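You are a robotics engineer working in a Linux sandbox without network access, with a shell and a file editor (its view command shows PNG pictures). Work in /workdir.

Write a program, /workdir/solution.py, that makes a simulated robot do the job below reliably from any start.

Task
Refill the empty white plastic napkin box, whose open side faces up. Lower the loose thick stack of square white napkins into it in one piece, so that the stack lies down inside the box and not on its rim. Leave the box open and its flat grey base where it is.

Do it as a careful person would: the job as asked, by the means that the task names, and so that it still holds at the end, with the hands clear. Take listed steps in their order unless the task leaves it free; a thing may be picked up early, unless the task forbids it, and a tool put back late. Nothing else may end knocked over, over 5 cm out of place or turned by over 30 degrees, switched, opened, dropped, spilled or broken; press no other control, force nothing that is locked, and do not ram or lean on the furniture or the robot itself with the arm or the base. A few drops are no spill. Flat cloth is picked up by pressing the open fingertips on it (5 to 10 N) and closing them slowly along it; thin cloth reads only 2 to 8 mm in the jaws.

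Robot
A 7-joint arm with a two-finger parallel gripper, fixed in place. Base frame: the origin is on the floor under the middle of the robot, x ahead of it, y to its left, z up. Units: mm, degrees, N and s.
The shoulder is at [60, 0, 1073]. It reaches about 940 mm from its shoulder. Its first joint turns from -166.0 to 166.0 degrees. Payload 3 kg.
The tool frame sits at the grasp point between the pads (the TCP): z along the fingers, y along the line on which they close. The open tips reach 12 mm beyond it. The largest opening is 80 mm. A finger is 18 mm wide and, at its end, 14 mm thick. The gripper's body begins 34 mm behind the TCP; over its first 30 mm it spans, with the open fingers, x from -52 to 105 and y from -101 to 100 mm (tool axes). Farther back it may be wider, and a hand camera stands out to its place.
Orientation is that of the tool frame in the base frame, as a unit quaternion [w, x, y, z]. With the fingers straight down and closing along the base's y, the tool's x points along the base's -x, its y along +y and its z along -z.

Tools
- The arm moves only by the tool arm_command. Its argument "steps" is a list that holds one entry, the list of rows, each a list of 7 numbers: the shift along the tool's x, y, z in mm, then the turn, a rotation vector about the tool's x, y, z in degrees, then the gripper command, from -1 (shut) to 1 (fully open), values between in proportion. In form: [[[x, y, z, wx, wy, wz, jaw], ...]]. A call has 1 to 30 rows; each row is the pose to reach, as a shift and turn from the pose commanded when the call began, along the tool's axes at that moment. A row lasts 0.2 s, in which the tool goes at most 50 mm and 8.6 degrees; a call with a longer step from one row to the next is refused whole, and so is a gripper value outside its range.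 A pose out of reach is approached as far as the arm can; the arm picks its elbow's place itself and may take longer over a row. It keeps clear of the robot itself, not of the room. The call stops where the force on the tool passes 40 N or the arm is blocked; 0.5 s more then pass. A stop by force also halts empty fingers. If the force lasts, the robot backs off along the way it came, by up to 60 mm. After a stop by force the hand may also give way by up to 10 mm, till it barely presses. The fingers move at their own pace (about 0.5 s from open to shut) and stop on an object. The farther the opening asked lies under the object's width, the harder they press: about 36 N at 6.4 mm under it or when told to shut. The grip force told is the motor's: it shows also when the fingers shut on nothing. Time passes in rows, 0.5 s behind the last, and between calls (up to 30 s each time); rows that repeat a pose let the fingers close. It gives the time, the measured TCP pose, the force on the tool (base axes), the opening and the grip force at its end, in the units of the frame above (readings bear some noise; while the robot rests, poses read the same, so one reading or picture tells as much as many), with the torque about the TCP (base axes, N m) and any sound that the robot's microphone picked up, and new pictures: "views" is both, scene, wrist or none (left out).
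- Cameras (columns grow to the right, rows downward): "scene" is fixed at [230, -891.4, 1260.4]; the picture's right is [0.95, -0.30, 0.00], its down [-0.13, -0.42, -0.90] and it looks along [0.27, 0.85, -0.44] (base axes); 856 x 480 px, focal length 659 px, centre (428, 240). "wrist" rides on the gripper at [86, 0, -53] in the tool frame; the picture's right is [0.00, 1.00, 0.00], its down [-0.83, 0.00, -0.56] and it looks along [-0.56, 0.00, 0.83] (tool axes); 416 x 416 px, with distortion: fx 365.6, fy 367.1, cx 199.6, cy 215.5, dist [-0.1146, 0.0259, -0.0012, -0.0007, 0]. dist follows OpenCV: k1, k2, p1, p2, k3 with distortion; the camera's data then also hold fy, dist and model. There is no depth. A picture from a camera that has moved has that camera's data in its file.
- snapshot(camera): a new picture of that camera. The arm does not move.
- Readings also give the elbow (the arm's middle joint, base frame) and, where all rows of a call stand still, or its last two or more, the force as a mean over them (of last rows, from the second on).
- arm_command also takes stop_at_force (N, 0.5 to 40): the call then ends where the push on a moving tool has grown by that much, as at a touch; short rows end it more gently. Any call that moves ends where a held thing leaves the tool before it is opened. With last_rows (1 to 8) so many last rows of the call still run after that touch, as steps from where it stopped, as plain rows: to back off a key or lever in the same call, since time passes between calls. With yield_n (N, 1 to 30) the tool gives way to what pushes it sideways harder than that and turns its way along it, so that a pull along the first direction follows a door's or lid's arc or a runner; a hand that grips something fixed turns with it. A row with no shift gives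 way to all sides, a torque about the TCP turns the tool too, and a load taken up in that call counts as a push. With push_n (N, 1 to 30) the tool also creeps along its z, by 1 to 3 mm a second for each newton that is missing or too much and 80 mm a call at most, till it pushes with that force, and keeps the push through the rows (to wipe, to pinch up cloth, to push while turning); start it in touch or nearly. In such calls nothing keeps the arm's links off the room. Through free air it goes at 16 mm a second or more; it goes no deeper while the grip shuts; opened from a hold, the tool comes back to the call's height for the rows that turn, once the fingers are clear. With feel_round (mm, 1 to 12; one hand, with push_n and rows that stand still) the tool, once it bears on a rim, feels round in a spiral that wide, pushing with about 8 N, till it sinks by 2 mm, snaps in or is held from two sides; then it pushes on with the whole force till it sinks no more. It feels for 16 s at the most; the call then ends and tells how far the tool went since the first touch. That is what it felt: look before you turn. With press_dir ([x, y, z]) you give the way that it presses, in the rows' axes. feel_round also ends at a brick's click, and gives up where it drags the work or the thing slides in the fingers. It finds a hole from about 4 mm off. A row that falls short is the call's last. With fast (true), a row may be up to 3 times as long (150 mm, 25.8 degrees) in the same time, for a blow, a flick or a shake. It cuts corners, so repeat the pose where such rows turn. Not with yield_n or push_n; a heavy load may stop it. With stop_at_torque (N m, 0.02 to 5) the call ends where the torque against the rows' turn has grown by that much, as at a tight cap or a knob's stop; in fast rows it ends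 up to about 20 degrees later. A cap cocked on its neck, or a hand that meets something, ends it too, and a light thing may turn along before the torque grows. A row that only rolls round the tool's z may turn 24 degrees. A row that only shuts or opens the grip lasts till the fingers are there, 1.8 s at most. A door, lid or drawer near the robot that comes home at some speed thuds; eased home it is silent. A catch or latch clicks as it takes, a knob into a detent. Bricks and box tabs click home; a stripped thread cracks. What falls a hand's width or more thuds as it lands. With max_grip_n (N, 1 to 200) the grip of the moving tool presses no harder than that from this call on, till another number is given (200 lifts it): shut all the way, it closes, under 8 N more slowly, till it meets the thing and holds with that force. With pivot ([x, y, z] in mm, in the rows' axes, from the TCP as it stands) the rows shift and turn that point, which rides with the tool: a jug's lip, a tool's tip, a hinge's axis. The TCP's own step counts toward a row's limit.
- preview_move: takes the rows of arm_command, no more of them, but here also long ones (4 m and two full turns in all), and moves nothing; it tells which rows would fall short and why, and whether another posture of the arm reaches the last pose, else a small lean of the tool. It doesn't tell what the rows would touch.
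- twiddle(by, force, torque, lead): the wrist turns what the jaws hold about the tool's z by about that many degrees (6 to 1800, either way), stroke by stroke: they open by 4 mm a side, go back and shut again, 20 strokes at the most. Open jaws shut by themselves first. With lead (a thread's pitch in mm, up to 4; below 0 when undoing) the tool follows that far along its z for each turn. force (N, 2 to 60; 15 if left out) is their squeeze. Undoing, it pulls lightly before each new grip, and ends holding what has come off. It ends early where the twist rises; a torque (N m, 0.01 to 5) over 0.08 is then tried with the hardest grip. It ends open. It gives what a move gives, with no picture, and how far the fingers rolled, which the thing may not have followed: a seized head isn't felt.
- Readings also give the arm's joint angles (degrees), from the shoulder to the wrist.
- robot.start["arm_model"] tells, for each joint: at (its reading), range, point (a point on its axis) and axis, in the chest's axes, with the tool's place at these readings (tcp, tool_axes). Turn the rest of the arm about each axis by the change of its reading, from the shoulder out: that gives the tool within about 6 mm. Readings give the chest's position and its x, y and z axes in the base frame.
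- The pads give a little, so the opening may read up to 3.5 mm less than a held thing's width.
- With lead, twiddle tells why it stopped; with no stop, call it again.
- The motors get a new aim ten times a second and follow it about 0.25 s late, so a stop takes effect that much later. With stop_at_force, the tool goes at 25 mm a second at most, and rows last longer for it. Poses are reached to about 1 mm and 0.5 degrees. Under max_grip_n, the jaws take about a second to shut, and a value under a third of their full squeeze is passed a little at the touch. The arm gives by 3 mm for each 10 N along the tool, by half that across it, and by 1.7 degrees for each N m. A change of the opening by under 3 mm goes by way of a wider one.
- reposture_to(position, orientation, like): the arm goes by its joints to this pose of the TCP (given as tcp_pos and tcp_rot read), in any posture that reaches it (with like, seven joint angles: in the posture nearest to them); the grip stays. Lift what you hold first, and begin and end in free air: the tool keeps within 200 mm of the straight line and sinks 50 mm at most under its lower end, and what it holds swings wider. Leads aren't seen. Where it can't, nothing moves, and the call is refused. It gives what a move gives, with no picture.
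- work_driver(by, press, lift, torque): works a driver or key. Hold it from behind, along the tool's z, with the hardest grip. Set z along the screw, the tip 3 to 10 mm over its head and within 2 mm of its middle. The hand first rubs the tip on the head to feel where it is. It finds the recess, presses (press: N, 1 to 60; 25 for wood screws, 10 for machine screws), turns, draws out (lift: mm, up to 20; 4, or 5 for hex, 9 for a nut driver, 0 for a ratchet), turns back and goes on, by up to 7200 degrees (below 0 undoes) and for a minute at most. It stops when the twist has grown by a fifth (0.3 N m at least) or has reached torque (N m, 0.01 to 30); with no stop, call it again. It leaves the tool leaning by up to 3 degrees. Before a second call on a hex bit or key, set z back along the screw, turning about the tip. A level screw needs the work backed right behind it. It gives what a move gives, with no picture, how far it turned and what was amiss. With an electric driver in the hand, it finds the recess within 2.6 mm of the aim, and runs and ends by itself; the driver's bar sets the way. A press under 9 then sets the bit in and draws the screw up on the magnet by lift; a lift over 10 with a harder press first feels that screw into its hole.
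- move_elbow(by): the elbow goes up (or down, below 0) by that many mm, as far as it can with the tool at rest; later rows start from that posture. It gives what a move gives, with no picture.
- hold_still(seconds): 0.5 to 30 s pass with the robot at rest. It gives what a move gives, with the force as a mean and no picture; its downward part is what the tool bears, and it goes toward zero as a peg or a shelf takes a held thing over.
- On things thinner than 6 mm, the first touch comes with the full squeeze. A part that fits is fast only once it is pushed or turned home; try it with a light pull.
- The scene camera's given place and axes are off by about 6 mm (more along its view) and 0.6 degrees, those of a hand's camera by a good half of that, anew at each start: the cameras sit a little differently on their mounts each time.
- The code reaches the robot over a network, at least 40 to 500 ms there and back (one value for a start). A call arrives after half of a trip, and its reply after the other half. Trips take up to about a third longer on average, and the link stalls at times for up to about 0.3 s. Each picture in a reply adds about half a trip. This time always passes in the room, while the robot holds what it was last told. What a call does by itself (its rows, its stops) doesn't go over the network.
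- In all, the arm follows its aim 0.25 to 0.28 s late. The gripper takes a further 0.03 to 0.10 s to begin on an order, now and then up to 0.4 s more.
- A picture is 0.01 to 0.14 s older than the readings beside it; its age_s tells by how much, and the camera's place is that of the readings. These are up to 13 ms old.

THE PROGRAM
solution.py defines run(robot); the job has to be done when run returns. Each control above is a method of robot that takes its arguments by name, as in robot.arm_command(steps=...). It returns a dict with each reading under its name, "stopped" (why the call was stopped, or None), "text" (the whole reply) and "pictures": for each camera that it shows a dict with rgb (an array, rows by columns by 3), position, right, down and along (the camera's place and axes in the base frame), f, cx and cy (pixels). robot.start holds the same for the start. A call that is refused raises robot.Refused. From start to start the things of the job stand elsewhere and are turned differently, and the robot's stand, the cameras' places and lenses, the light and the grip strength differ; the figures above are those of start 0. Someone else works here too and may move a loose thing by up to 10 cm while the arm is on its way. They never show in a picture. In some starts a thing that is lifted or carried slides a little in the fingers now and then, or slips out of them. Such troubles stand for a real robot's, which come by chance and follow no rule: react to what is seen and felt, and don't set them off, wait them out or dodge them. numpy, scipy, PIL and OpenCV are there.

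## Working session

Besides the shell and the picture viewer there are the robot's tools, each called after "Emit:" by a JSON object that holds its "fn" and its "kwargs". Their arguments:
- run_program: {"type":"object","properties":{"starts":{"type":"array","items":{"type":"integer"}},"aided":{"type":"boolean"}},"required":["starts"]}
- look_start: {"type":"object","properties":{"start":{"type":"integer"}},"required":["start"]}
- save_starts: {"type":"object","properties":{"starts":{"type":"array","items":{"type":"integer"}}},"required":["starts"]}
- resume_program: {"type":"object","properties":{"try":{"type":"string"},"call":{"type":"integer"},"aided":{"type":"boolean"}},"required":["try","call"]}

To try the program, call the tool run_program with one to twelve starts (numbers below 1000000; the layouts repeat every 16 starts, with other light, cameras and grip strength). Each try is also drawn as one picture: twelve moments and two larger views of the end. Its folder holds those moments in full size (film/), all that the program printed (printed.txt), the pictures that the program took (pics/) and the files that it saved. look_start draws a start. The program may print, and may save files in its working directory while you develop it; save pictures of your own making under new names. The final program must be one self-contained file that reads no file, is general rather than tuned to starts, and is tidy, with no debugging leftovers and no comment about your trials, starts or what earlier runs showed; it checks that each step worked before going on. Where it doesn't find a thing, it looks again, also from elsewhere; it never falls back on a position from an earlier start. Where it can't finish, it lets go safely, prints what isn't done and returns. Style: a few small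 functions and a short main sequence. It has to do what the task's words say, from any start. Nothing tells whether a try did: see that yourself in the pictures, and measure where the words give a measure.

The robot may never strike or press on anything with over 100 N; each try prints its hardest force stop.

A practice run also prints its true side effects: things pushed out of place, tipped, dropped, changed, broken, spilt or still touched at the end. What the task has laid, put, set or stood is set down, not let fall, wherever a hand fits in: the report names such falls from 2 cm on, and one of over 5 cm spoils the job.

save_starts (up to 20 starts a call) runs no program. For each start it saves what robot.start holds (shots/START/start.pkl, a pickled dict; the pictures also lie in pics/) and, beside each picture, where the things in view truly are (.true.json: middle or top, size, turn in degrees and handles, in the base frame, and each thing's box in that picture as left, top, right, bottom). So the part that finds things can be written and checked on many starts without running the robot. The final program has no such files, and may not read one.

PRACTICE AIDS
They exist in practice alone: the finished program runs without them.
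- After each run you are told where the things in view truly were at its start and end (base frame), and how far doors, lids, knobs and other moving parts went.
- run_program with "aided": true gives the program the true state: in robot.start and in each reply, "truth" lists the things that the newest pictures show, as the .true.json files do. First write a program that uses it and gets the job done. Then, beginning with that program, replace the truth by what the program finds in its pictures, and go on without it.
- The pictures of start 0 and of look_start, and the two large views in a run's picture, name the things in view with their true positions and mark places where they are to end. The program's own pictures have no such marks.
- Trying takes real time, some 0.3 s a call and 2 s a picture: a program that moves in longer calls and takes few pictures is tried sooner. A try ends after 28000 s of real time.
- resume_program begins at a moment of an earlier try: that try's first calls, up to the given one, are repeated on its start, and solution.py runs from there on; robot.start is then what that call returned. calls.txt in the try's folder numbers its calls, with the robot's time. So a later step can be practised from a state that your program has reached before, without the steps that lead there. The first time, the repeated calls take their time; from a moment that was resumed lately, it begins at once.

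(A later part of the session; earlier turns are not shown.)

```bash
cd /workdir && cmp main.py solution.py && echo same && wc -l solution.py && sed -n 1,330p solution.py
```

```text
same
632 solution.py
"""Lay the stack of napkins into the open napkin box.

The stack is wider than the jaws, so it is pinched across one corner, carried level and lowered
until the fingertips are just over the rim. A slack grip then lets it sink to the box's floor.
If it is not seen lying there, it is nudged off the rim, or sought and picked up again.
Lengths are in mm and angles in degrees. Poses are 4 x 4; that of a thing is that of its top.
"""
from itertools import chain

import cv2
import numpy as np
from scipy.ndimage import map_coordinates, uniform_filter1d
from scipy.optimize import least_squares
from scipy.spatial.transform import Rotation

COUNTER = 750.0                         # rough height to search at; true heights are measured
SIDE = {"stack": 104.3, "box": 113.5}   # of the stack, and of the middle line of the box's rim
HIGH = {"stack": 34.0, "box": 60.0}
SQUARE = np.array([[1, 1, 0], [-1, 1, 0], [-1, -1, 0], [1, -1, 0]]) / 2
SHOULDER = np.array([60.0, 0.0])
NEAREST = 350.0                         # with the hand nearer to the shoulder, the elbow swings out behind
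PINCH_OUT, PINCH_DOWN = 61.0, 5.3       # the TCP from the middle of the stack's top
GOOD_GAP = (20.0, 33.0)                 # opening of the jaws on a well pinched corner
CARRY = 60.0                            # the TCP over the rim on the way
HANG = 170.0                            # the same, for a stack that hangs down from the fingers to clear it
SURE = 0.7                              # share of an outline that has to match for a thing to be found


class Trouble(Exception):
    """A step has not worked."""


class Slipped(Trouble):
    """The stack no longer sits well in the fingers."""


# ---------------------------------------------------------------- poses

def pose(shift=(0, 0, 0), turn=(0, 0, 0)):
    T = np.eye(4)
    T[:3, :3] = Rotation.from_rotvec(turn, degrees=True).as_matrix()
    T[:3, 3] = shift
    return T


def place(T, points):
    return np.asarray(points, float) @ T[:3, :3].T + T[:3, 3]


def between(A, B):
    """B in the frame of A."""
    return np.linalg.inv(A) @ B


def raised(T, by):
    return pose((0, 0, by)) @ T


def yaw(T):
    return np.degrees(np.arctan2(T[1, 0], T[0, 0]))


def tilt(T):
    return np.degrees(np.arccos(min(abs(T[2, 2]), 1)))


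def apart(A, B):
    return np.linalg.norm(A[:2, 3] - B[:2, 3])


def bearing(point):
    return np.degrees(np.arctan2(point[1] - SHOULDER[1], point[0] - SHOULDER[0]))


def hand(point, heading, lean=0):
    """Fingers down, the wrist camera looking toward `heading`; `lean` tips that side down."""
    return pose(point, (0, 0, heading)) @ pose(turn=(0, 180 + lean, 0))


def tool_pose(reading):
    w, x, y, z = reading["tcp_rot"]
    return pose(reading["tcp_pos"], Rotation.from_quat([x, y, z, w]).as_rotvec(degrees=True))


def polar(T):
    """Radius, bearing and height round the shoulder, wrist turn within its free range, two leans."""
    heading, *leans = Rotation.from_matrix(T[:3, :3] * [-1, 1, -1]).as_euler("ZYX", degrees=True)
    round_by = bearing(T[:, 3])
    turn = (heading - round_by + 135) % 360 - 135
    return np.array([np.linalg.norm(T[:2, 3] - SHOULDER), round_by, T[2, 3], turn, *leans])


def within(T, near, far=np.inf):
    """T shifted along its bearing so that its radius lies between `near` and `far`."""
    radius = polar(T)[0]
    return pose((*(T[:2, 3] - SHOULDER) * (np.clip(radius, near, far) / radius - 1), 0)) @ T


def path(start, goal, step):
    """Poses up to `goal`, at most `step` and 8 degrees apart, that swing round the robot."""
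    a, b = polar(start), polar(goal)
    d = b - a
    length = np.linalg.norm([d[0], np.radians(d[1]) * max(a[0], b[0]), d[2]])
    angle = np.hypot(d[1] + d[3], d[4]) + abs(d[5])
    poses = []
    for radius, round_by, z, turn, *leans in np.linspace(a, b, 2 + int(max(length / step, angle / 8)))[1:]:
        T = pose((*SHOULDER, z), (0, 0, round_by)) @ pose((radius, 0, 0))
        T[:3, :3] = Rotation.from_euler("ZYX", [round_by + turn, *leans], degrees=True).as_matrix() * [-1, 1, -1]
        poses.append(T)
    return poses


def corners(stack):
    """The stack's four top corners, then the four under them."""
    top = SQUARE * SIDE["stack"]
    return place(stack, np.vstack([top, top - [0, 0, HIGH["stack"]]]))


# ---------------------------------------------------------------- seeing

def camera_pose(picture):
    return np.vstack([np.column_stack([picture[k] for k in ("right", "down", "along", "position")]), [0, 0, 0, 1]])


class View:
    """One picture with its camera; `mount` corrects the camera's given pose."""

    def __init__(self, reading, camera, mount=np.eye(4)):
        picture = reading["pictures"][camera]
        self.given, self.mount = camera_pose(picture), mount
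        self.focal = np.array([picture["f"], picture.get("fy", picture["f"])])
        self.centre = np.array([picture["cx"], picture["cy"]])
        self.dist = picture.get("dist", np.zeros(5))
        self.grey = cv2.GaussianBlur(picture["rgb"].astype(np.float32).mean(axis=2), (0, 0), 0.6)
        self.free = np.ones(self.grey.shape, np.uint8)
        if camera == "wrist":
            self.hide_fingers(tool_pose(reading), reading["finger_gap"] / 2)

    def hide_fingers(self, tool, half_gap):
        for side in (1, -1):
            for sections in (((12, 0, 13), (-10, 0, 14)), ((-1, 8, 15), (-28, 12, 28))):
                self.hide(place(tool, [(x, side * (half_gap + y), z) for z, *ys in sections
                                       for y in ys for x in (-8, 8)]))

    def hide(self, points, outside=False):
        """Disregard what lies within the hull of these points, or else what lies outside it."""
        hull = cv2.convexHull(self.project(points).round().astype(np.int32))
        inside = cv2.fillConvexPoly(np.zeros_like(self.free), hull, 1)
        self.free &= inside if outside else 1 - cv2.dilate(inside, np.ones((7, 7)))

    def eye(self):
        return (self.given @ self.mount)[:3, 3]

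    def project(self, points):
        q = place(np.linalg.inv(self.given @ self.mount), points)
        x, y = np.moveaxis(np.clip(q[..., :2] / np.maximum(q[..., 2:], 1), -1.2, 1.2), -1, 0)
        k1, k2, p1, p2, k3 = self.dist
        r = x * x + y * y
        g = 1 + r * (k1 + r * (k2 + r * k3))
        bent = [x * g + 2 * p1 * x * y + p2 * (r + 2 * x * x), y * g + p1 * (r + 2 * y * y) + 2 * p2 * x * y]
        return np.stack(bent, -1) * self.focal + self.centre

    def sample(self, points):
        """Brightness at these points of the room, and whether they are in sight."""
        at = np.moveaxis(self.project(points), -1, 0)[::-1]
        return map_coordinates(self.grey, at, order=1, mode="nearest"), map_coordinates(self.free, at, order=0) > 0


def square_score(light, seen, kind, cell, k):
    """For each cell of a top-down picture, how well the thing, set upright, fits around it."""
    half = int(round(SIDE[kind] / cell / 2))
    sides = []
    for axis in (0, 1):
        order = 1 if axis == 0 else -1
        smooth = cv2.blur(light, (5, 1)[::order])
        before, after = np.roll(smooth, k, axis), np.roll(smooth, -k, axis)
        ok = seen * np.roll(seen, k, axis) * np.roll(seen, -k, axis)
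        for sign in (1, -1):
            if kind == "box":       # a thin bright line, a cell either way allowed
                edge = cv2.dilate(smooth - np.maximum(before, after), np.ones((3, 1)[::order])) / 0.15
            else:
                edge = sign * (before - after) / 0.3
            line = cv2.blur(np.clip(edge, -0.5, 1) * ok, (2 * half - 3, 1)[::order])
            sides.append(np.roll(line, -sign * half, axis))
    score = np.mean(np.sqrt(np.maximum(sides, 0)), axis=0)
    if kind == "stack":     # its top is plain, and about the brightest thing in sight
        inside = (2 * half - 9,) * 2
        mean = cv2.blur(light, inside)
        spread = np.sqrt(np.maximum(cv2.blur(light * light, inside) - mean * mean, 0))
        score += 0.6 * np.minimum(mean, 0) - spread
    return score


def search(view, kind, plane, reach, cell=2.0):
    """Up to three (score, pose) of the thing in `plane`, within `reach` of that plane's origin.

    Of its four like poses, the one is given whose x points 0 to 90 degrees left of its bearing."""
    n = int((reach + SIDE[kind]) / cell)
    steps = np.arange(-n, n + 1) * cell
    grid = np.dstack([*np.meshgrid(steps, steps), np.zeros((2 * n + 1,) * 2)])
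    grey, seen = view.sample(place(plane, grid))
    if seen.sum() < 500:
        return []
    layers = np.dstack([np.log((grey + 10) / np.percentile(grey[seen] + 10, 99.5)), seen]).astype(np.float32)
    k = int(np.clip(np.linalg.norm(view.eye() - plane[:3, 3]) / view.focal[0] * 1.6 + 1, 2, 4))
    best, turn = np.full(seen.shape, -1.0), np.zeros(seen.shape)
    for angle in range(0, 90, 3):
        M = cv2.getRotationMatrix2D((n, n), angle, 1)
        light, ok = cv2.split(cv2.warpAffine(layers, M, seen.shape))
        score = square_score(light, np.floor(ok + 0.01), kind, cell, k)
        score = cv2.warpAffine(score, M, seen.shape, flags=cv2.WARP_INVERSE_MAP | cv2.INTER_NEAREST)
        turn[score > best] = angle
        best = np.maximum(best, score)
    radius = np.linalg.norm(place(plane, grid)[..., :2] - SHOULDER, axis=-1)
    best[(radius < 300) | (radius > 1000) | (np.linalg.norm(grid, axis=-1) > reach)] = -1
    found = []
    while len(found) < 3 and best.max() > 0.5:
        at = np.unravel_index(best.argmax(), best.shape)
        T = plane @ pose(grid[at], (0, 0, turn[at]))
        found.append((best[at], T @ pose(turn=(0, 0, -90 * ((yaw(T) - bearing(T[:, 3])) // 90)))))
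        best[np.linalg.norm(grid - grid[at], axis=-1) < 60] = -1
    return found


def outline(view, kind, T):
    """Points of the box's rim or the stack's silhouette in its own frame, with the ways along and out."""
    top, drop = SQUARE * SIDE[kind], np.array([0, 0, -HIGH[kind]])
    eye = place(np.linalg.inv(T), view.eye())
    outs = SQUARE + np.roll(SQUARE, 1, 0)
    facing = (outs @ eye > SIDE[kind] / 2) & (kind == "stack")
    edges = [(top[i - 1] + drop * facing[i], top[i] + drop * facing[i], outs[i]) for i in range(4)]
    for i in np.flatnonzero(facing != np.roll(facing, -1)):
        across = np.cross(top[i] - eye, drop)
        edges.append((top[i], top[i] + drop, across / np.linalg.norm(across) * np.sign(across @ top[i])))
    rows = []
    for a, b, out in edges:
        length = np.linalg.norm(b - a)
        rows += [(a + (b - a) * s / length, (b - a) / length, out) for s in np.arange(4, length - 3, 6)]
    return np.moveaxis(np.array(rows), 1, 0)


def edge_points(view, kind, T, span):
    """Outline points in sight; for each, the pixel, normal and contrast of the best edge within `span`."""
    points, ways, outs = outline(view, kind, T)
    shifts = np.arange(-span - 3, span + 3.01, 0.25)
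    lines = points[:, None] + shifts[:, None] * outs[:, None]
    grey, seen = view.sample(place(T, [lines + s * ways[:, None] for s in np.linspace(-2.5, 2.5, 6)]))
    light, seen = np.log(grey.mean(axis=0) + 10), seen.all(axis=0)
    width = 3 if kind == "box" else 4
    light = light if kind == "box" else uniform_filter1d(light, 7)
    fall = (np.roll(light, width, 1) - np.roll(light, -width, 1)) * np.roll(seen, 7, 1) * np.roll(seen, -7, 1)
    if kind == "box":       # the rim is a bright line: a rise, which glare may hide, and then a fall
        glare = 0.02 * (light > np.log(view.grey.max() + 10) - 0.08)
        fall = np.sqrt(np.maximum(np.roll(fall, -5, 1), 0) * np.maximum(-np.roll(fall, 5, 1), glare))
    best = np.arange(len(points)), 12 + fall[:, 12:-12].argmax(axis=1)
    pixels = view.project(place(T, lines[best]))
    normals = (view.project(place(T, lines[best] + ways)) - pixels)[:, ::-1] * [1, -1]
    normals /= np.linalg.norm(normals, axis=1, keepdims=True) + 1e-9
    keep = seen[:, len(shifts) // 2 - 7:len(shifts) // 2 + 8].all(axis=1)
    return points[keep], pixels[keep], normals[keep], fall[best][keep]


def fit(views, kind, T, freedom, spans=(8, 4, 2, 2), about=None, calibrate=False):
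    """Fit the thing's outline to the views; `freedom` tells how far (3 shifts, 3 turns) T may be off.

    Returns the pose and the share of the outline that matches in the worst view.
    With `calibrate` the views' common mount is fitted too."""
    scale = np.array([*freedom, *((4, 4, 4, 0.5, 0.5, 0.5) if calibrate else ())], float)
    mount, about = views[0].mount, T if about is None else about

    def moved(x):
        x = x * scale
        for view in views if calibrate else ():
            view.mount = mount @ pose(x[6:9], x[9:])
        return about @ pose(x[:3], x[3:6]) @ between(about, T)

    def misses(x, edges):
        now = moved(x)
        return [np.where(contrast > 0.04, ((view.project(place(now, points)) - pixels) * normals).sum(axis=1), 99)
                for view, (points, pixels, normals, contrast) in zip(views, edges)]

    def cost(x, edges, soft):
        miss = np.concatenate(misses(x, edges)) / soft
        return np.concatenate([np.sign(miss) * np.sqrt(np.log1p(miss * miss)), x])

    x = np.zeros(len(scale))
    for span in spans:
        edges = [edge_points(view, kind, moved(x), span) for view in views]
        x = least_squares(cost, x, args=(edges, span / 2.5), max_nfev=30).x
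    return moved(x), min((abs(miss) < 2).sum() / max(len(miss), 12) for miss in misses(x, edges))


# ---------------------------------------------------------------- moving

class Arm:
    """The robot with its newest reading."""

    def __init__(self, robot):
        self.robot, self.now, self.jaw = robot, robot.start, 1.0
        self.home = self.pose()
        self.camera = between(self.home, camera_pose(robot.start["pictures"]["wrist"]))
        self.mount = np.eye(4)

    def pose(self):
        return tool_pose(self.now)

    def gap(self):
        return self.now["finger_gap"]

    def holds(self):
        return self.gap() > 5

    def rows(self, start, poses):
        steps = [between(start, T) for T in poses]
        turns = [Rotation.from_matrix(T[:3, :3]).as_rotvec(degrees=True) for T in steps]
        return [[[*T[:3, 3].tolist(), *turn.tolist(), self.jaw] for T, turn in zip(steps, turns)]]

    def reaches(self, goal):
        """Whether the arm gets there, with the wrist turning the way that it will."""
        way = path(self.pose(), goal, np.inf)
        steps = self.rows(self.pose(), [within(way[len(way) // 2], 0, 650), goal])
        return "every row is in reach" in self.robot.preview_move(steps=steps)["text"]

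    def go(self, goal, step=45, **options):
        """Move to the pose and come to rest; tells whether the arm got there."""
        start = self.pose()
        poses = path(start, goal, step) + [goal]
        for part in (poses[i:i + 20] for i in range(0, len(poses), 20)):
            self.now = self.robot.arm_command(steps=self.rows(start, part), **options)
            start = part[-1]
```

```bash
cd /workdir && sed -n 330,700p solution.py
```

```text
            start = part[-1]
            if self.now["stopped"] or np.linalg.norm(between(start, self.pose())[:3, 3]) > 6:
                return False
        return True

    def must_go(self, goal, step=45, **options):
        if not self.go(goal, step, **options):
            raise Trouble(f"the arm did not get there: {self.now['stopped'] or 'out of reach'}")

    def settle(self, goal, step, **options):
        """Go there and then make good what the arm has missed."""
        for _ in range(4):
            self.must_go(goal, step, **options)
            if np.linalg.norm(between(goal, self.pose())[:3, 3]) < 1:
                break

    def travel(self, goal):
        """Go a long way; the wrist turns with the arm drawn in, where it has reach to spare."""
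        for T in (self.pose(), goal) if abs(polar(goal) - polar(self.pose()))[3] > 20 else ():
            if polar(T)[0] > 700:
                self.go(within(T, 0, 700))
        return self.go(goal)

    def over(self, height):
        """The present pose, at another height."""
        return raised(self.pose(), height - self.pose()[2, 3])

    def grip(self, opening, force=24):
        self.jaw = float(min(opening / 40 - 1, 1))
        self.now = self.robot.arm_command(steps=[[[0, 0, 0, 0, 0, 0, self.jaw]] * 2], max_grip_n=force)

    def look(self):
        return View({**self.now, "pictures": self.robot.snapshot(camera="wrist")["pictures"]}, "wrist", self.mount)

    def viewpoint(self, target, heading, lean, distance):
        """The tool pose from which the wrist camera has `target` in the middle of its picture."""
        return within(hand(target, heading, lean) @ pose(-place(self.camera, (0, 0, distance))), NEAREST)


# ---------------------------------------------------------------- finding

def recognise(view, kind, spot):
    """The likeliest pose of the thing near `spot`, in a list; the stack may also lie on the rim or aslant."""
    level = pose((*spot[:2], COUNTER + HIGH[kind]))
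    askew = [raised(level, HIGH["box"])] + [raised(level, 35) @ pose(turn=(angle * np.cos(a), angle * np.sin(a), 0))
                                            for angle in (15, 30) for a in np.arange(8) * np.pi / 4]
    for planes in ([level], askew if kind == "stack" else []):
        hits = [hit for plane in planes for hit in search(view, kind, plane, 130) if hit[0] > 0.6]
        if hits:
            return [max(hits, key=lambda hit: hit[0])[1]]
    return []


def survey(arm, kind, near, known=False):
    """Measure the thing from several sides: its pose, the share of its outline that shows, the views.

    A thing `known` to be at `near` is measured even if too little of it shows to recognise it."""
    arm.travel(arm.viewpoint((*near[:2, 3], COUNTER + HIGH[kind]), bearing(near[:, 3]) + 130, 25, 320))
    views = [arm.look()]
    guesses = recognise(views[0], kind, near[:3, 3]) + [near] * known
    if not guesses:
        return near, 0, views
    for turn, lean, distance in ((130, 25, 220), (20, -10, 230), (-50, 25, 260)):
        goal = arm.viewpoint(guesses[0][:3, 3], bearing(guesses[0][:, 3]) + turn, lean, distance)
        if arm.reaches(goal) and arm.travel(goal):
            views.append(arm.look())
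    lean, spans = (5, (14, 8, 4, 2, 2)) if kind == "stack" else (0.01, (8, 4, 2, 2))
    fits = [fit(views, kind, T, (20, 20, 15, lean, lean, 5), spans, calibrate=not known) for T in guesses]
    return *max(fits, key=lambda found: found[1]), views


def sightings(arm, kind):
    """Poses where the like of the thing shows: to the scene camera, then to the wrist camera all round."""
    level = COUNTER + HIGH[kind]
    arm.travel(arm.home)
    view = View(arm.robot.snapshot(camera="scene"), "scene")
    yield from (T for _, T in search(view, kind, pose((400, 0, level)), 900))
    lookout = within(arm.home, 480)[:3, 3]
    for heading in bearing(lookout) + np.array([80, 40, 0, -40, -80]):
        arm.travel(hand(lookout, heading, -15))
        ahead = pose((*lookout[:2], level), (0, 0, heading)) @ pose((300, 0, 0))
        yield from (T for score, T in search(arm.look(), kind, ahead, 400) if score > 0.65)


def find(arm, kind, *likely):
    """The thing's pose, from a survey of the `likely` poses or of wherever it is sighted."""
    for near in chain((T for T in likely if T is not None), sightings(arm, kind)):
        T, share, views = survey(arm, kind, near)
        if share > SURE:
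            arm.mount = views[0].mount
            return T
    raise Trouble(f"the {kind} is not in sight")


def inspect(arm, box):
    """The box's pose now, and whether the stack lies "inside" it, "on" its rim or "elsewhere"."""
    seen, rim_share, views = survey(arm, "box", box, known=True)
    if rim_share < 0.2:
        return box, "on"
    for view in views:
        view.hide(place(seen, SQUARE * (SIDE["box"] - 5)), outside=True)
    lying = raised(seen, HIGH["stack"] + 2 - HIGH["box"])
    for play in SQUARE * 5:
        stack, share = fit(views, "stack", lying @ pose(play), (2, 2, 4, 0.01, 0.01, 2), spans=(3, 2, 2))
        if share > 0.55 and abs(stack[2, 3] - lying[2, 3]) < 6:
            return seen, "inside"
    return seen, "on" if rim_share < 0.9 else "elsewhere"


# ---------------------------------------------------------------- the job

def pinch_pose(stack, corner):
    return stack @ hand((0, 0, -PINCH_DOWN), 45 + 90 * corner) @ pose((PINCH_OUT, 0, 0))


def choose_corner(stack, box, rank):
    """The corner that is easy to reach, lies high and keeps the hand off the box; rank 1 is the next best."""
    def cost(corner):
        T = pinch_pose(stack, corner)
        tips = place(between(box, T), [(x, y, 12) for x in (-9, 9) for y in (-41, -13, 13, 41)])
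        if any((abs(tips[:, :2]).max(axis=1) < SIDE["box"] / 2 + 2) & (tips[:, 2] < 0)):
            return np.inf
        crowding = max(215 - apart(T @ pose((26, 0, 0)), box), 0)
        return abs(polar(T)[3] - 10) + 2 * crowding - 10 * T[2, 3]

    chosen = sorted(range(4), key=cost)[rank]
    if cost(chosen) == np.inf:
        raise Trouble("the box is in the way of the fingers")
    return chosen


def pinch(arm, stack, corner):
    """Take the stack by a corner; returns its likely pose in the tool's frame, sagging a little."""
    arm.grip(54)
    for height in (110, 30):
        arm.must_go(pinch_pose(stack, corner) @ pose((0, 0, -height)))
        seen, share = fit([arm.look()], "stack", stack, (3, 3, 0.3, 0.1, 0.1, 2), spans=(6, 3, 2))
        if share < 0.5:
            raise Trouble("the stack is no longer where it was")
        if height > 100:
            stack = seen
    arm.settle(pinch_pose(stack, corner), 5, stop_at_force=5)
    arm.grip(0, force=7)        # a soft first touch centres the corner instead of squeezing it out
    arm.grip(0)
    if not GOOD_GAP[0] < arm.gap() < GOOD_GAP[1]:
        raise Trouble("the corner is not well pinched")
    return pose((-1, 0, 0), (0, 4, 0)) @ between(pinch_pose(stack, corner), stack)


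def check_hold(arm, pinched):
    """The stack's pose in the tool's frame as it hangs now, if it is still fit to go in."""
    def contrast(T):
        seen = edge_points(view, "stack", T, 1.5)[3]
        return np.minimum(seen, 0.3).sum() / max(len(seen), 12)

    view, tool = arm.look(), arm.pose()
    likeliest = max((tool @ pose(turn=(0, sag, 0)) @ pinched for sag in range(-3, 60, 3)), key=contrast)
    stack, share = fit([view], "stack", likeliest, (1.5, 0.7, 1, 1, 4, 4), spans=(6, 3, 2, 2), about=tool)
    held = between(tool, stack)
    if not GOOD_GAP[0] < arm.gap() < GOOD_GAP[1] or tilt(held) > 13 or share < 0.4:
        raise Slipped("the stack has slipped in the fingers")
    return held


def lift(arm, pinched, box):
    """Try the hold just off the counter, then rise over the rim; returns the stack's pose in the tool's frame."""
    arm.must_go(arm.pose() @ pose((0, 0, -30)), 10)
    held = check_hold(arm, pinched)
    arm.must_go(arm.over(max(box[2, 3] + CARRY, arm.pose()[2, 3])), 15)
    return held


def over_box(box, held, lean):
    """The tool pose that centres the held stack in the box, the fingertips just over the rim."""
    T = hand((0, 0, 0), yaw(box) - 45, lean)
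    T = pose(turn=(0, 0, (yaw(box) - yaw(T @ held) + 45) % 90 - 45)) @ T
    middle = place(T @ held, (0, 0, -HIGH["stack"] / 2))
    tips = place(T, [(-9, 0, 12), (9, 0, 12)])[:, 2].min()
    return pose(box[:3, 3] - [*middle[:2], tips - 2]) @ T


def best_lean(arm, held, box):
    """The steepest dip of the stack's far corner with which the arm still reaches the box."""
    for lean in range(12, -21, -4):
        if arm.reaches(over_box(box, held, lean)):
            return lean
    raise Trouble("the box is out of reach")


def carry(arm, pinched, held, box):
    """Bring the stack over the box, watching it on the way; returns its pose in the tool's frame."""
    goal = raised(over_box(box, held, min(best_lean(arm, held, box), 0)), CARRY - 14)
    for T in reversed(path(arm.pose(), goal, 20)[::-7]):
        arm.must_go(T, 21)
        held = check_hold(arm, pinched)
    return held


def spot_box(arm, held, box):
    """The box's pose as seen past the held stack; if it has been moved, it is sought from higher up."""
    view = arm.look()
    view.hide(corners(arm.pose() @ held))
    seen, share = fit([view], "box", box, (4, 4, 0.3, 0.01, 0.01, 3), spans=(6, 3, 2, 2))
    if share > 0.6:
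        return seen
    arm.must_go(within(raised(arm.pose(), 130), NEAREST + 30), 20)
    view = arm.look()
    view.hide(corners(arm.pose() @ held))
    for _, T in search(view, "box", pose(box[:3, 3]), 130):
        seen, share = fit([view], "box", T, (9, 9, 0.3, 0.01, 0.01, 4))
        if share > 0.7:
            return seen
    raise Trouble("the box is no longer where it was")


def lower(arm, held, box):
    """Let the stack into the box, far corner first, and ease it down onto the floor."""
    lean = best_lean(arm, held, box)
    upright = over_box(box, held, min(lean, 0))
    arm.settle(raised(upright, 30), 10)
    arm.go(raised(upright, 9), 3, stop_at_force=4)
    arm.go(over_box(box, held, lean), 1.5, stop_at_force=4)
    for force in (12, 6):
        arm.grip(0, force)


def put_back(arm, taken):
    """Lay the stack down where it was taken; coming in aslant lays it flat even if it hangs."""
    if arm.pose()[2, 3] > taken[2, 3] + 40:
        high, beyond = COUNTER + HIGH["box"] + HANG, taken @ pose((-65, 0, 0))
        for T in (arm.over(high), raised(beyond, high - beyond[2, 3]), raised(beyond, 130)):
            arm.go(T, 15)
            if not arm.holds():
                return
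    if not arm.go(raised(taken, 2), 5, stop_at_force=10):
        arm.go(arm.over(taken[2, 3] + 2), 5, stop_at_force=4)


def transfer(arm, stack, corner, box):
    """One go at moving the stack into the box; ends with an empty hand. Returns the box's pose."""
    taken = None
    try:
        pinched, taken = pinch(arm, stack, corner), arm.pose()
        held = carry(arm, pinched, lift(arm, pinched, box), box)
        box = spot_box(arm, held, box)
        lower(arm, carry(arm, pinched, held, box), box)
    except (Trouble, arm.robot.Refused) as trouble:
        print(f"Setback: {trouble}.")
        if taken is not None and arm.holds():
            if isinstance(trouble, Slipped) and apart(arm.pose() @ pinched, box) < 8:
                lower(arm, pinched, box)    # it already dips into the box
            else:
                put_back(arm, taken)
    finally:
        arm.grip(arm.gap() + 14)
        arm.go(raised(arm.pose(), 110), 15)
    return box


def nudge(arm, box):
    """Ease a stack that has caught on the rim inward with the fingertips, from each side in turn."""
    stack, share, _ = survey(arm, "stack", box)
    if share > SURE and apart(box, stack @ pose((0, 0, -HIGH["stack"] / 2))) > 20:
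        return      # it juts out too far for that, and has to be picked up again
    arm.grip(50)
    for side in range(4):
        wall = box @ pose(turn=(0, 0, 90 * side))
        heading = bearing(box[:, 3]) + (yaw(wall) - bearing(box[:, 3]) + 80) % 180 - 80
        for lean in (0, -10, -20):
            clear, start, end = (hand(place(wall, (out, 0, up)), heading, lean)
                                 for out, up in ((70, 90), (85, 42), (55, 16)))
            if arm.reaches(start) and arm.travel(clear):
                if arm.go(start, 5, stop_at_force=3):
                    arm.go(end, 3, stop_at_force=6)
                arm.go(clear, 15)
                break


def confirm(arm, box):
    """The box's pose now, and whether the stack lies in it, if need be after a nudge."""
    box, where = inspect(arm, box)
    if where == "on":
        nudge(arm, box)
        box, where = inspect(arm, box)
    return box, where == "inside"


def run(robot):
    arm, stack, box, done = Arm(robot), None, None, False
    for rank in (0, 0, 1, 0, 0, 1, 0, 0):
        try:
            stack = find(arm, "stack", stack, box)
            if box is None or apart(stack, box) > 140:
                box = find(arm, "box", box)
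            box = transfer(arm, stack, choose_corner(stack, box, rank), box)
        except (Trouble, robot.Refused) as trouble:
            print(f"Setback: {trouble}.")
        if box is not None:
            box, done = confirm(arm, box)
        if done:
            print("The stack lies in the box.")
            return
    print("Not done: the stack was not seen lying in the box.")
```

Emit:
{"fn": "run_program", "kwargs": {"starts": [720000,720017,720034,720051,720068,720085,720102,720119,720136,720153,720170,720187]}}

```text
start 720000: the program ran to its end; ended at 85 s after 66 calls; force stops 0; side effects: none; picture: runs/036_start720000/film.png
truly, at the start (base frame, mm): napkin stack middle [520.0, -100.0, 767.0]; napkin wrapper middle [638.0, 188.0, 769.0]
truly, at the end (base frame, mm): napkin stack middle [496.0, -327.0, 769.0]; napkin box top [498.0, -327.0, 753.0], turned -65.0 degrees; napkin box middle [498.0, -327.0, 780.0], turned -65.0 degrees
The stack lies in the box.

start 720017: the program ran to its end; ended at 93 s after 69 calls; force stops 0; side effects: none; picture: runs/036_start720017/film.png
truly, at the start (base frame, mm): napkin stack middle [438.0, 368.0, 767.0]
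truly, at the end (base frame, mm): napkin stack middle [579.0, 165.0, 769.0]; napkin box top [580.0, 167.0, 753.0], turned -98.0 degrees; napkin box middle [580.0, 167.0, 780.0], turned -98.0 degrees
The stack lies in the box.

start 720034: the program ran to its end; ended at 105 s after 70 calls; force stops 0; side effects: none; picture: runs/036_start720034/film.png
truly, at the start (base frame, mm): napkin stack middle [438.0, 368.0, 767.0]
truly, at the end (base frame, mm): napkin stack middle [730.0, 362.0, 769.0]; napkin box top [732.0, 363.0, 753.0], turned -140.0 degrees; napkin box middle [732.0, 363.0, 780.0], turned -140.0 degrees; napkin box base middle [666.0, 596.0, 757.0], turned -43.0 degrees
The stack lies in the box.

start 720051: the program ran to its end; ended at 94 s after 67 calls; force stops 0; side effects: none; picture: runs/036_start720051/film.png
truly, at the start (base frame, mm): napkin stack middle [368.0, 368.0, 767.0]
truly, at the end (base frame, mm): napkin stack middle [578.0, 262.0, 769.0]; napkin box top [581.0, 263.0, 753.0], turned 54.0 degrees; napkin box middle [581.0, 263.0, 780.0], turned 54.0 degrees; napkin box base middle [596.0, 596.0, 757.0], turned -43.0 degrees
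The stack lies in the box.

start 720068: the program ran to its end; ended at 92 s after 77 calls; force stops 0; side effects: none; picture: runs/036_start720068/film.png
truly, at the start (base frame, mm): napkin stack middle [332.0, -474.0, 767.0]; napkin wrapper middle [619.0, -353.0, 769.0]
truly, at the end (base frame, mm): napkin stack middle [391.0, -778.0, 769.0]; napkin box top [392.0, -778.0, 753.0], turned 146.0 degrees; napkin box middle [392.0, -778.0, 780.0], turned 146.0 degrees; napkin box base middle [560.0, -702.0, 757.0], turned -133.0 degrees
The stack lies in the box.

start 720085: the program ran to its end; ended at 117 s after 70 calls; force stops 0; side effects: none; picture: runs/036_start720085/film.png
truly, at the start (base frame, mm): napkin stack middle [403.0, 332.0, 767.0]
truly, at the end (base frame, mm): napkin stack middle [802.0, 149.0, 769.0]; napkin box top [803.0, 150.0, 753.0], turned 162.0 degrees; napkin box middle [803.0, 150.0, 780.0], turned 162.0 degrees; standing paper napkin middle [1018.0, -29.0, 840.0]; full napkin box middle [1018.0, -28.0, 785.0], turned -37.0 degrees; full napkin box base middle [1018.0, -28.0, 757.0], turned -37.0 degrees; salt shaker middle [1146.0, 156.0, 794.0], turned -45.0 degrees
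The stack lies in the box.

start 720102: the program ran to its end; ended at 93 s after 72 calls; force stops 0; side effects: none; picture: runs/036_start720102/film.png
truly, at the start (base frame, mm): napkin stack middle [438.0, 368.0, 767.0]; napkin box top [643.0, 289.0, 753.0], turned 138.0 degrees; napkin wrapper middle [318.0, 655.0, 769.0]
truly, at the end (base frame, mm): napkin stack middle [640.0, 289.0, 769.0]; napkin box top [642.0, 289.0, 753.0], turned 138.0 degrees; napkin box middle [642.0, 289.0, 780.0], turned 138.0 degrees; napkin box base middle [666.0, 596.0, 757.0], turned -43.0 degrees
The stack lies in the box.

start 720119: the program ran to its end; ended at 99 s after 70 calls; force stops 0; side effects: none; picture: runs/036_start720119/film.png
truly, at the start (base frame, mm): napkin stack middle [403.0, 332.0, 767.0]; napkin box top [564.0, 232.0, 753.0], turned -32.0 degrees; napkin box middle [564.0, 232.0, 780.0], turned -32.0 degrees
truly, at the end (base frame, mm): napkin stack middle [559.0, 231.0, 769.0]; napkin box top [562.0, 232.0, 753.0], turned -32.0 degrees; napkin box middle [562.0, 232.0, 780.0], turned -32.0 degrees; napkin box base middle [631.0, 561.0, 757.0], turned -43.0 degrees
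The stack lies in the box.

start 720136: the program ran to its end; ended at 102 s after 69 calls; force stops 0; side effects: none; picture: runs/036_start720136/film.png
truly, at the start (base frame, mm): napkin stack middle [438.0, 368.0, 767.0]; napkin box top [561.0, 218.0, 753.0], turned 34.0 degrees; napkin wrapper middle [318.0, 655.0, 769.0]
truly, at the end (base frame, mm): napkin stack middle [558.0, 219.0, 769.0]; napkin box top [560.0, 219.0, 753.0], turned 34.0 degrees; napkin box middle [560.0, 219.0, 780.0], turned 34.0 degrees
The stack lies in the box.

start 720153: the program ran to its end; ended at 92 s after 72 calls; force stops 0; side effects: none; picture: runs/036_start720153/film.png
truly, at the start (base frame, mm): napkin stack middle [438.0, 439.0, 767.0]
truly, at the end (base frame, mm): napkin stack middle [704.0, 496.0, 769.0]; napkin box top [704.0, 498.0, 753.0], turned -142.0 degrees; napkin box middle [704.0, 498.0, 780.0], turned -142.0 degrees; napkin box base middle [666.0, 667.0, 757.0], turned -43.0 degrees
The stack lies in the box.

start 720170: the program ran to its end; ended at 94 s after 68 calls; force stops 0; side effects: none; picture: runs/036_start720170/film.png
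truly, at the start (base frame, mm): napkin stack middle [570.0, -100.0, 767.0]; napkin box top [503.0, -389.0, 753.0], turned 83.0 degrees
truly, at the end (base frame, mm): napkin stack middle [500.0, -386.0, 769.0]; napkin box top [502.0, -388.0, 753.0], turned 82.0 degrees; napkin box middle [502.0, -388.0, 780.0], turned 82.0 degrees
The stack lies in the box.

start 720187: the program ran to its end; ended at 89 s after 71 calls; force stops 0; side effects: none; picture: runs/036_start720187/film.png
truly, at the start (base frame, mm): napkin stack middle [438.0, 368.0, 767.0]
truly, at the end (base frame, mm): napkin stack middle [682.0, 345.0, 769.0]; napkin box top [683.0, 346.0, 753.0], turned 28.0 degrees; napkin box middle [683.0, 346.0, 780.0], turned 28.0 degrees; napkin box base middle [666.0, 596.0, 757.0], turned -43.0 degrees
The stack lies in the box.
```

View /workdir/runs/036_start720085/film.png

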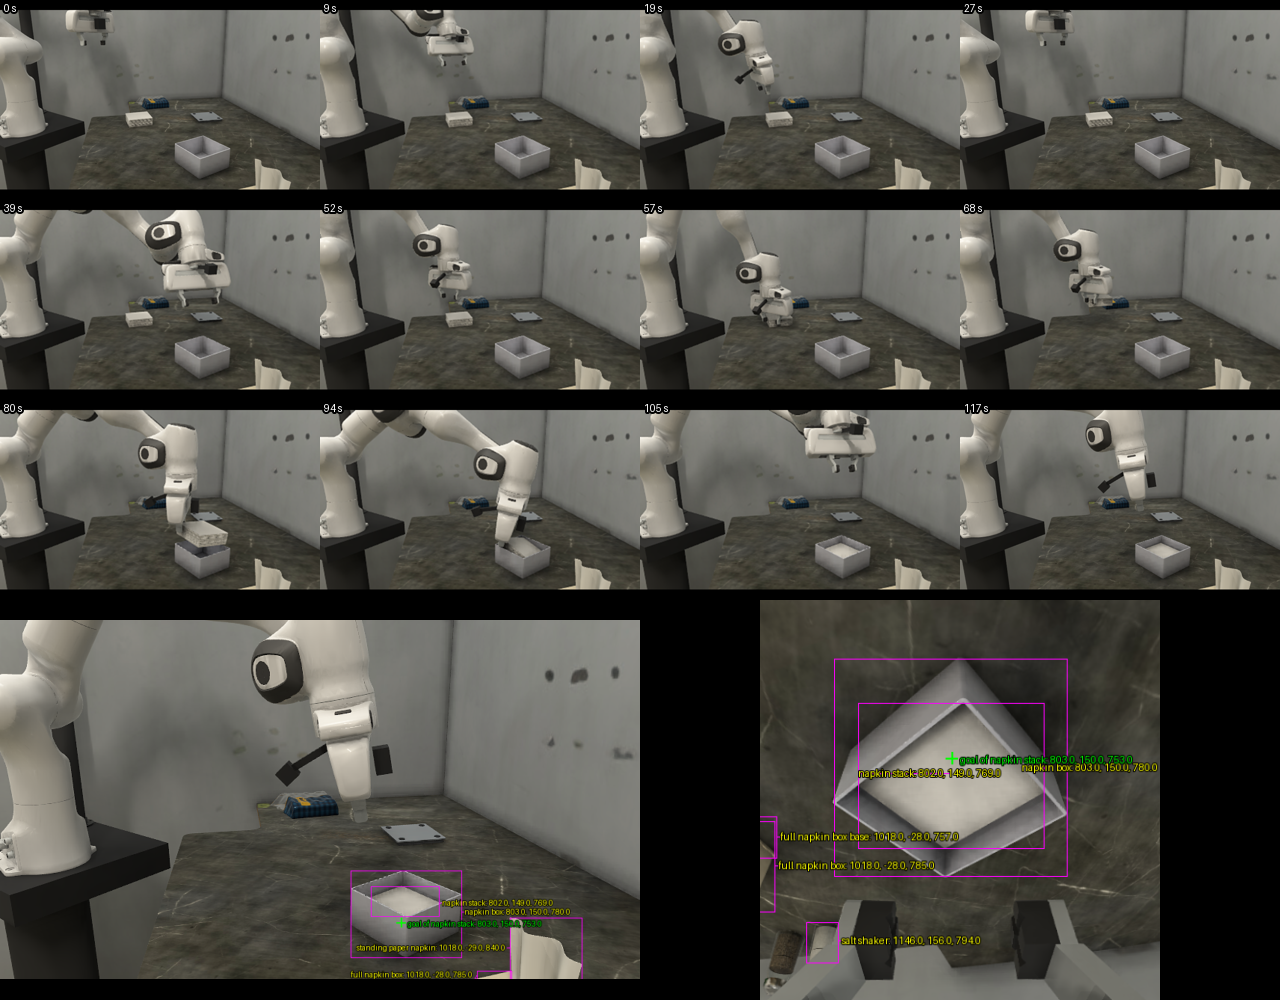

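Emit:
{"fn": "run_program", "kwargs": {"starts": [720204,720221,720238,720255,831008,831025,831042,831059,831076,831093,831110,831127]}}

```text
start 720204: the program ran to its end; ended at 97 s after 68 calls; force stops 0; side effects: none; picture: runs/037_start720204/film.png
truly, at the start (base frame, mm): napkin stack middle [403.0, 403.0, 767.0]; napkin box middle [618.0, 335.0, 780.0], turned -147.0 degrees
truly, at the end (base frame, mm): napkin stack middle [615.0, 336.0, 769.0]; napkin box top [617.0, 336.0, 753.0], turned -147.0 degrees; napkin box middle [617.0, 336.0, 780.0], turned -147.0 degrees; napkin box base middle [631.0, 631.0, 757.0], turned -43.0 degrees
The stack lies in the box.

start 720221: the program ran to its end; ended at 84 s after 70 calls; force stops 0; side effects: none; picture: runs/037_start720221/film.png
truly, at the start (base frame, mm): napkin stack middle [438.0, 439.0, 767.0]
truly, at the end (base frame, mm): napkin stack middle [717.0, 360.0, 769.0]; napkin box top [718.0, 360.0, 753.0], turned -56.0 degrees; napkin box middle [718.0, 360.0, 780.0], turned -56.0 degrees; napkin box base middle [666.0, 667.0, 757.0], turned -43.0 degrees
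The stack lies in the box.

start 720238: the program ran to its end; ended at 96 s after 67 calls; force stops 0; side effects: none; picture: runs/037_start720238/film.png
truly, at the start (base frame, mm): napkin stack middle [368.0, 368.0, 767.0]; napkin box top [511.0, 114.0, 753.0], turned 48.0 degrees; napkin wrapper middle [247.0, 655.0, 769.0]
truly, at the end (base frame, mm): napkin stack middle [513.0, 114.0, 769.0]; napkin box top [514.0, 113.0, 753.0], turned 49.0 degrees; napkin box middle [514.0, 113.0, 780.0], turned 49.0 degrees
The stack lies in the box.

start 720255: the program ran to its end; ended at 86 s after 69 calls; force stops 0; side effects: none; picture: runs/037_start720255/film.png
truly, at the start (base frame, mm): napkin stack middle [520.0, -100.0, 767.0]; napkin box middle [356.0, -251.0, 780.0], turned -84.0 degrees; napkin wrapper middle [638.0, 188.0, 769.0]
truly, at the end (base frame, mm): napkin stack middle [353.0, -248.0, 769.0]; napkin box top [355.0, -250.0, 753.0], turned -85.0 degrees; napkin box middle [355.0, -250.0, 780.0], turned -85.0 degrees
The stack lies in the box.

start 831008: the program ran to its end; ended at 79 s after 66 calls; force stops 0; side effects: none; picture: runs/037_start831008/film.png
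truly, at the start (base frame, mm): napkin stack middle [520.0, -100.0, 767.0]; napkin box top [499.0, -327.0, 753.0], turned -65.0 degrees; napkin box middle [499.0, -327.0, 780.0], turned -65.0 degrees
truly, at the end (base frame, mm): napkin stack middle [496.0, -326.0, 769.0]; napkin box top [499.0, -327.0, 753.0], turned -65.0 degrees; napkin box middle [499.0, -327.0, 780.0], turned -65.0 degrees
The stack lies in the box.

start 831025: the program ran to its end; ended at 93 s after 70 calls; force stops 0; side effects: none; picture: runs/037_start831025/film.png
truly, at the start (base frame, mm): napkin stack middle [438.0, 368.0, 767.0]; napkin box top [580.0, 167.0, 753.0], turned -98.0 degrees; napkin box middle [580.0, 167.0, 780.0], turned -98.0 degrees; napkin wrapper middle [318.0, 655.0, 769.0]
truly, at the end (base frame, mm): napkin stack middle [577.0, 165.0, 769.0]; napkin box top [579.0, 167.0, 753.0], turned -98.0 degrees; napkin box middle [579.0, 167.0, 780.0], turned -98.0 degrees
The stack lies in the box.

start 831042: the program ran to its end; ended at 86 s after 71 calls; force stops 0; side effects: none; picture: runs/037_start831042/film.png
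truly, at the start (base frame, mm): napkin stack middle [438.0, 368.0, 767.0]
truly, at the end (base frame, mm): napkin stack middle [732.0, 358.0, 769.0]; napkin box top [731.0, 360.0, 753.0], turned -142.0 degrees; napkin box middle [731.0, 360.0, 780.0], turned -142.0 degrees; napkin box base middle [666.0, 596.0, 757.0], turned -43.0 degrees
The stack lies in the box.

start 831059: the program ran to its end; ended at 92 s after 69 calls; force stops 0; side effects: none; picture: runs/037_start831059/film.png
truly, at the start (base frame, mm): napkin stack middle [368.0, 368.0, 767.0]; napkin wrapper middle [247.0, 655.0, 769.0]
truly, at the end (base frame, mm): napkin stack middle [580.0, 263.0, 769.0]; napkin box top [582.0, 263.0, 753.0], turned 54.0 degrees; napkin box middle [582.0, 263.0, 780.0], turned 54.0 degrees; napkin box base middle [596.0, 596.0, 757.0], turned -43.0 degrees
The stack lies in the box.

start 831076: the program ran to its end; ended at 91 s after 76 calls; force stops 0; side effects: none; picture: runs/037_start831076/film.png
truly, at the start (base frame, mm): napkin stack middle [332.0, -474.0, 767.0]; napkin wrapper middle [619.0, -353.0, 769.0]
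truly, at the end (base frame, mm): napkin stack middle [392.0, -777.0, 769.0]; napkin box top [393.0, -778.0, 753.0], turned 146.0 degrees; napkin box middle [393.0, -778.0, 780.0], turned 146.0 degrees; napkin box base middle [561.0, -702.0, 757.0], turned -133.0 degrees
The stack lies in the box.

start 831093: the program ran to its end; ended at 103 s after 73 calls; force stops 0; side effects: none; picture: runs/037_start831093/film.png
truly, at the start (base frame, mm): napkin stack middle [403.0, 332.0, 767.0]
truly, at the end (base frame, mm): napkin stack middle [805.0, 143.0, 769.0]; napkin box top [805.0, 146.0, 753.0], turned 158.0 degrees; napkin box middle [805.0, 146.0, 780.0], turned 158.0 degrees; standing paper napkin middle [1018.0, -29.0, 840.0]; full napkin box middle [1018.0, -28.0, 785.0], turned -37.0 degrees; full napkin box base middle [1018.0, -28.0, 757.0], turned -37.0 degrees; salt shaker middle [1146.0, 156.0, 794.0], turned -45.0 degrees
The stack lies in the box.

start 831110: the program ran to its end; ended at 90 s after 68 calls; force stops 0; side effects: none; picture: runs/037_start831110/film.png
truly, at the start (base frame, mm): napkin stack middle [438.0, 368.0, 767.0]
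truly, at the end (base frame, mm): napkin stack middle [641.0, 288.0, 769.0]; napkin box top [643.0, 288.0, 753.0], turned 138.0 degrees; napkin box middle [643.0, 288.0, 780.0], turned 138.0 degrees; napkin box base middle [666.0, 596.0, 757.0], turned -43.0 degrees
The stack lies in the box.

start 831127: the program ran to its end; ended at 96 s after 70 calls; force stops 0; side effects: none; picture: runs/037_start831127/film.png
truly, at the start (base frame, mm): napkin stack middle [403.0, 332.0, 767.0]; napkin wrapper middle [282.0, 619.0, 769.0]
truly, at the end (base frame, mm): napkin stack middle [560.0, 232.0, 769.0]; napkin box top [563.0, 232.0, 753.0], turned -32.0 degrees; napkin box middle [563.0, 232.0, 780.0], turned -32.0 degrees; napkin box base middle [631.0, 561.0, 757.0], turned -43.0 degrees
The stack lies in the box.
```

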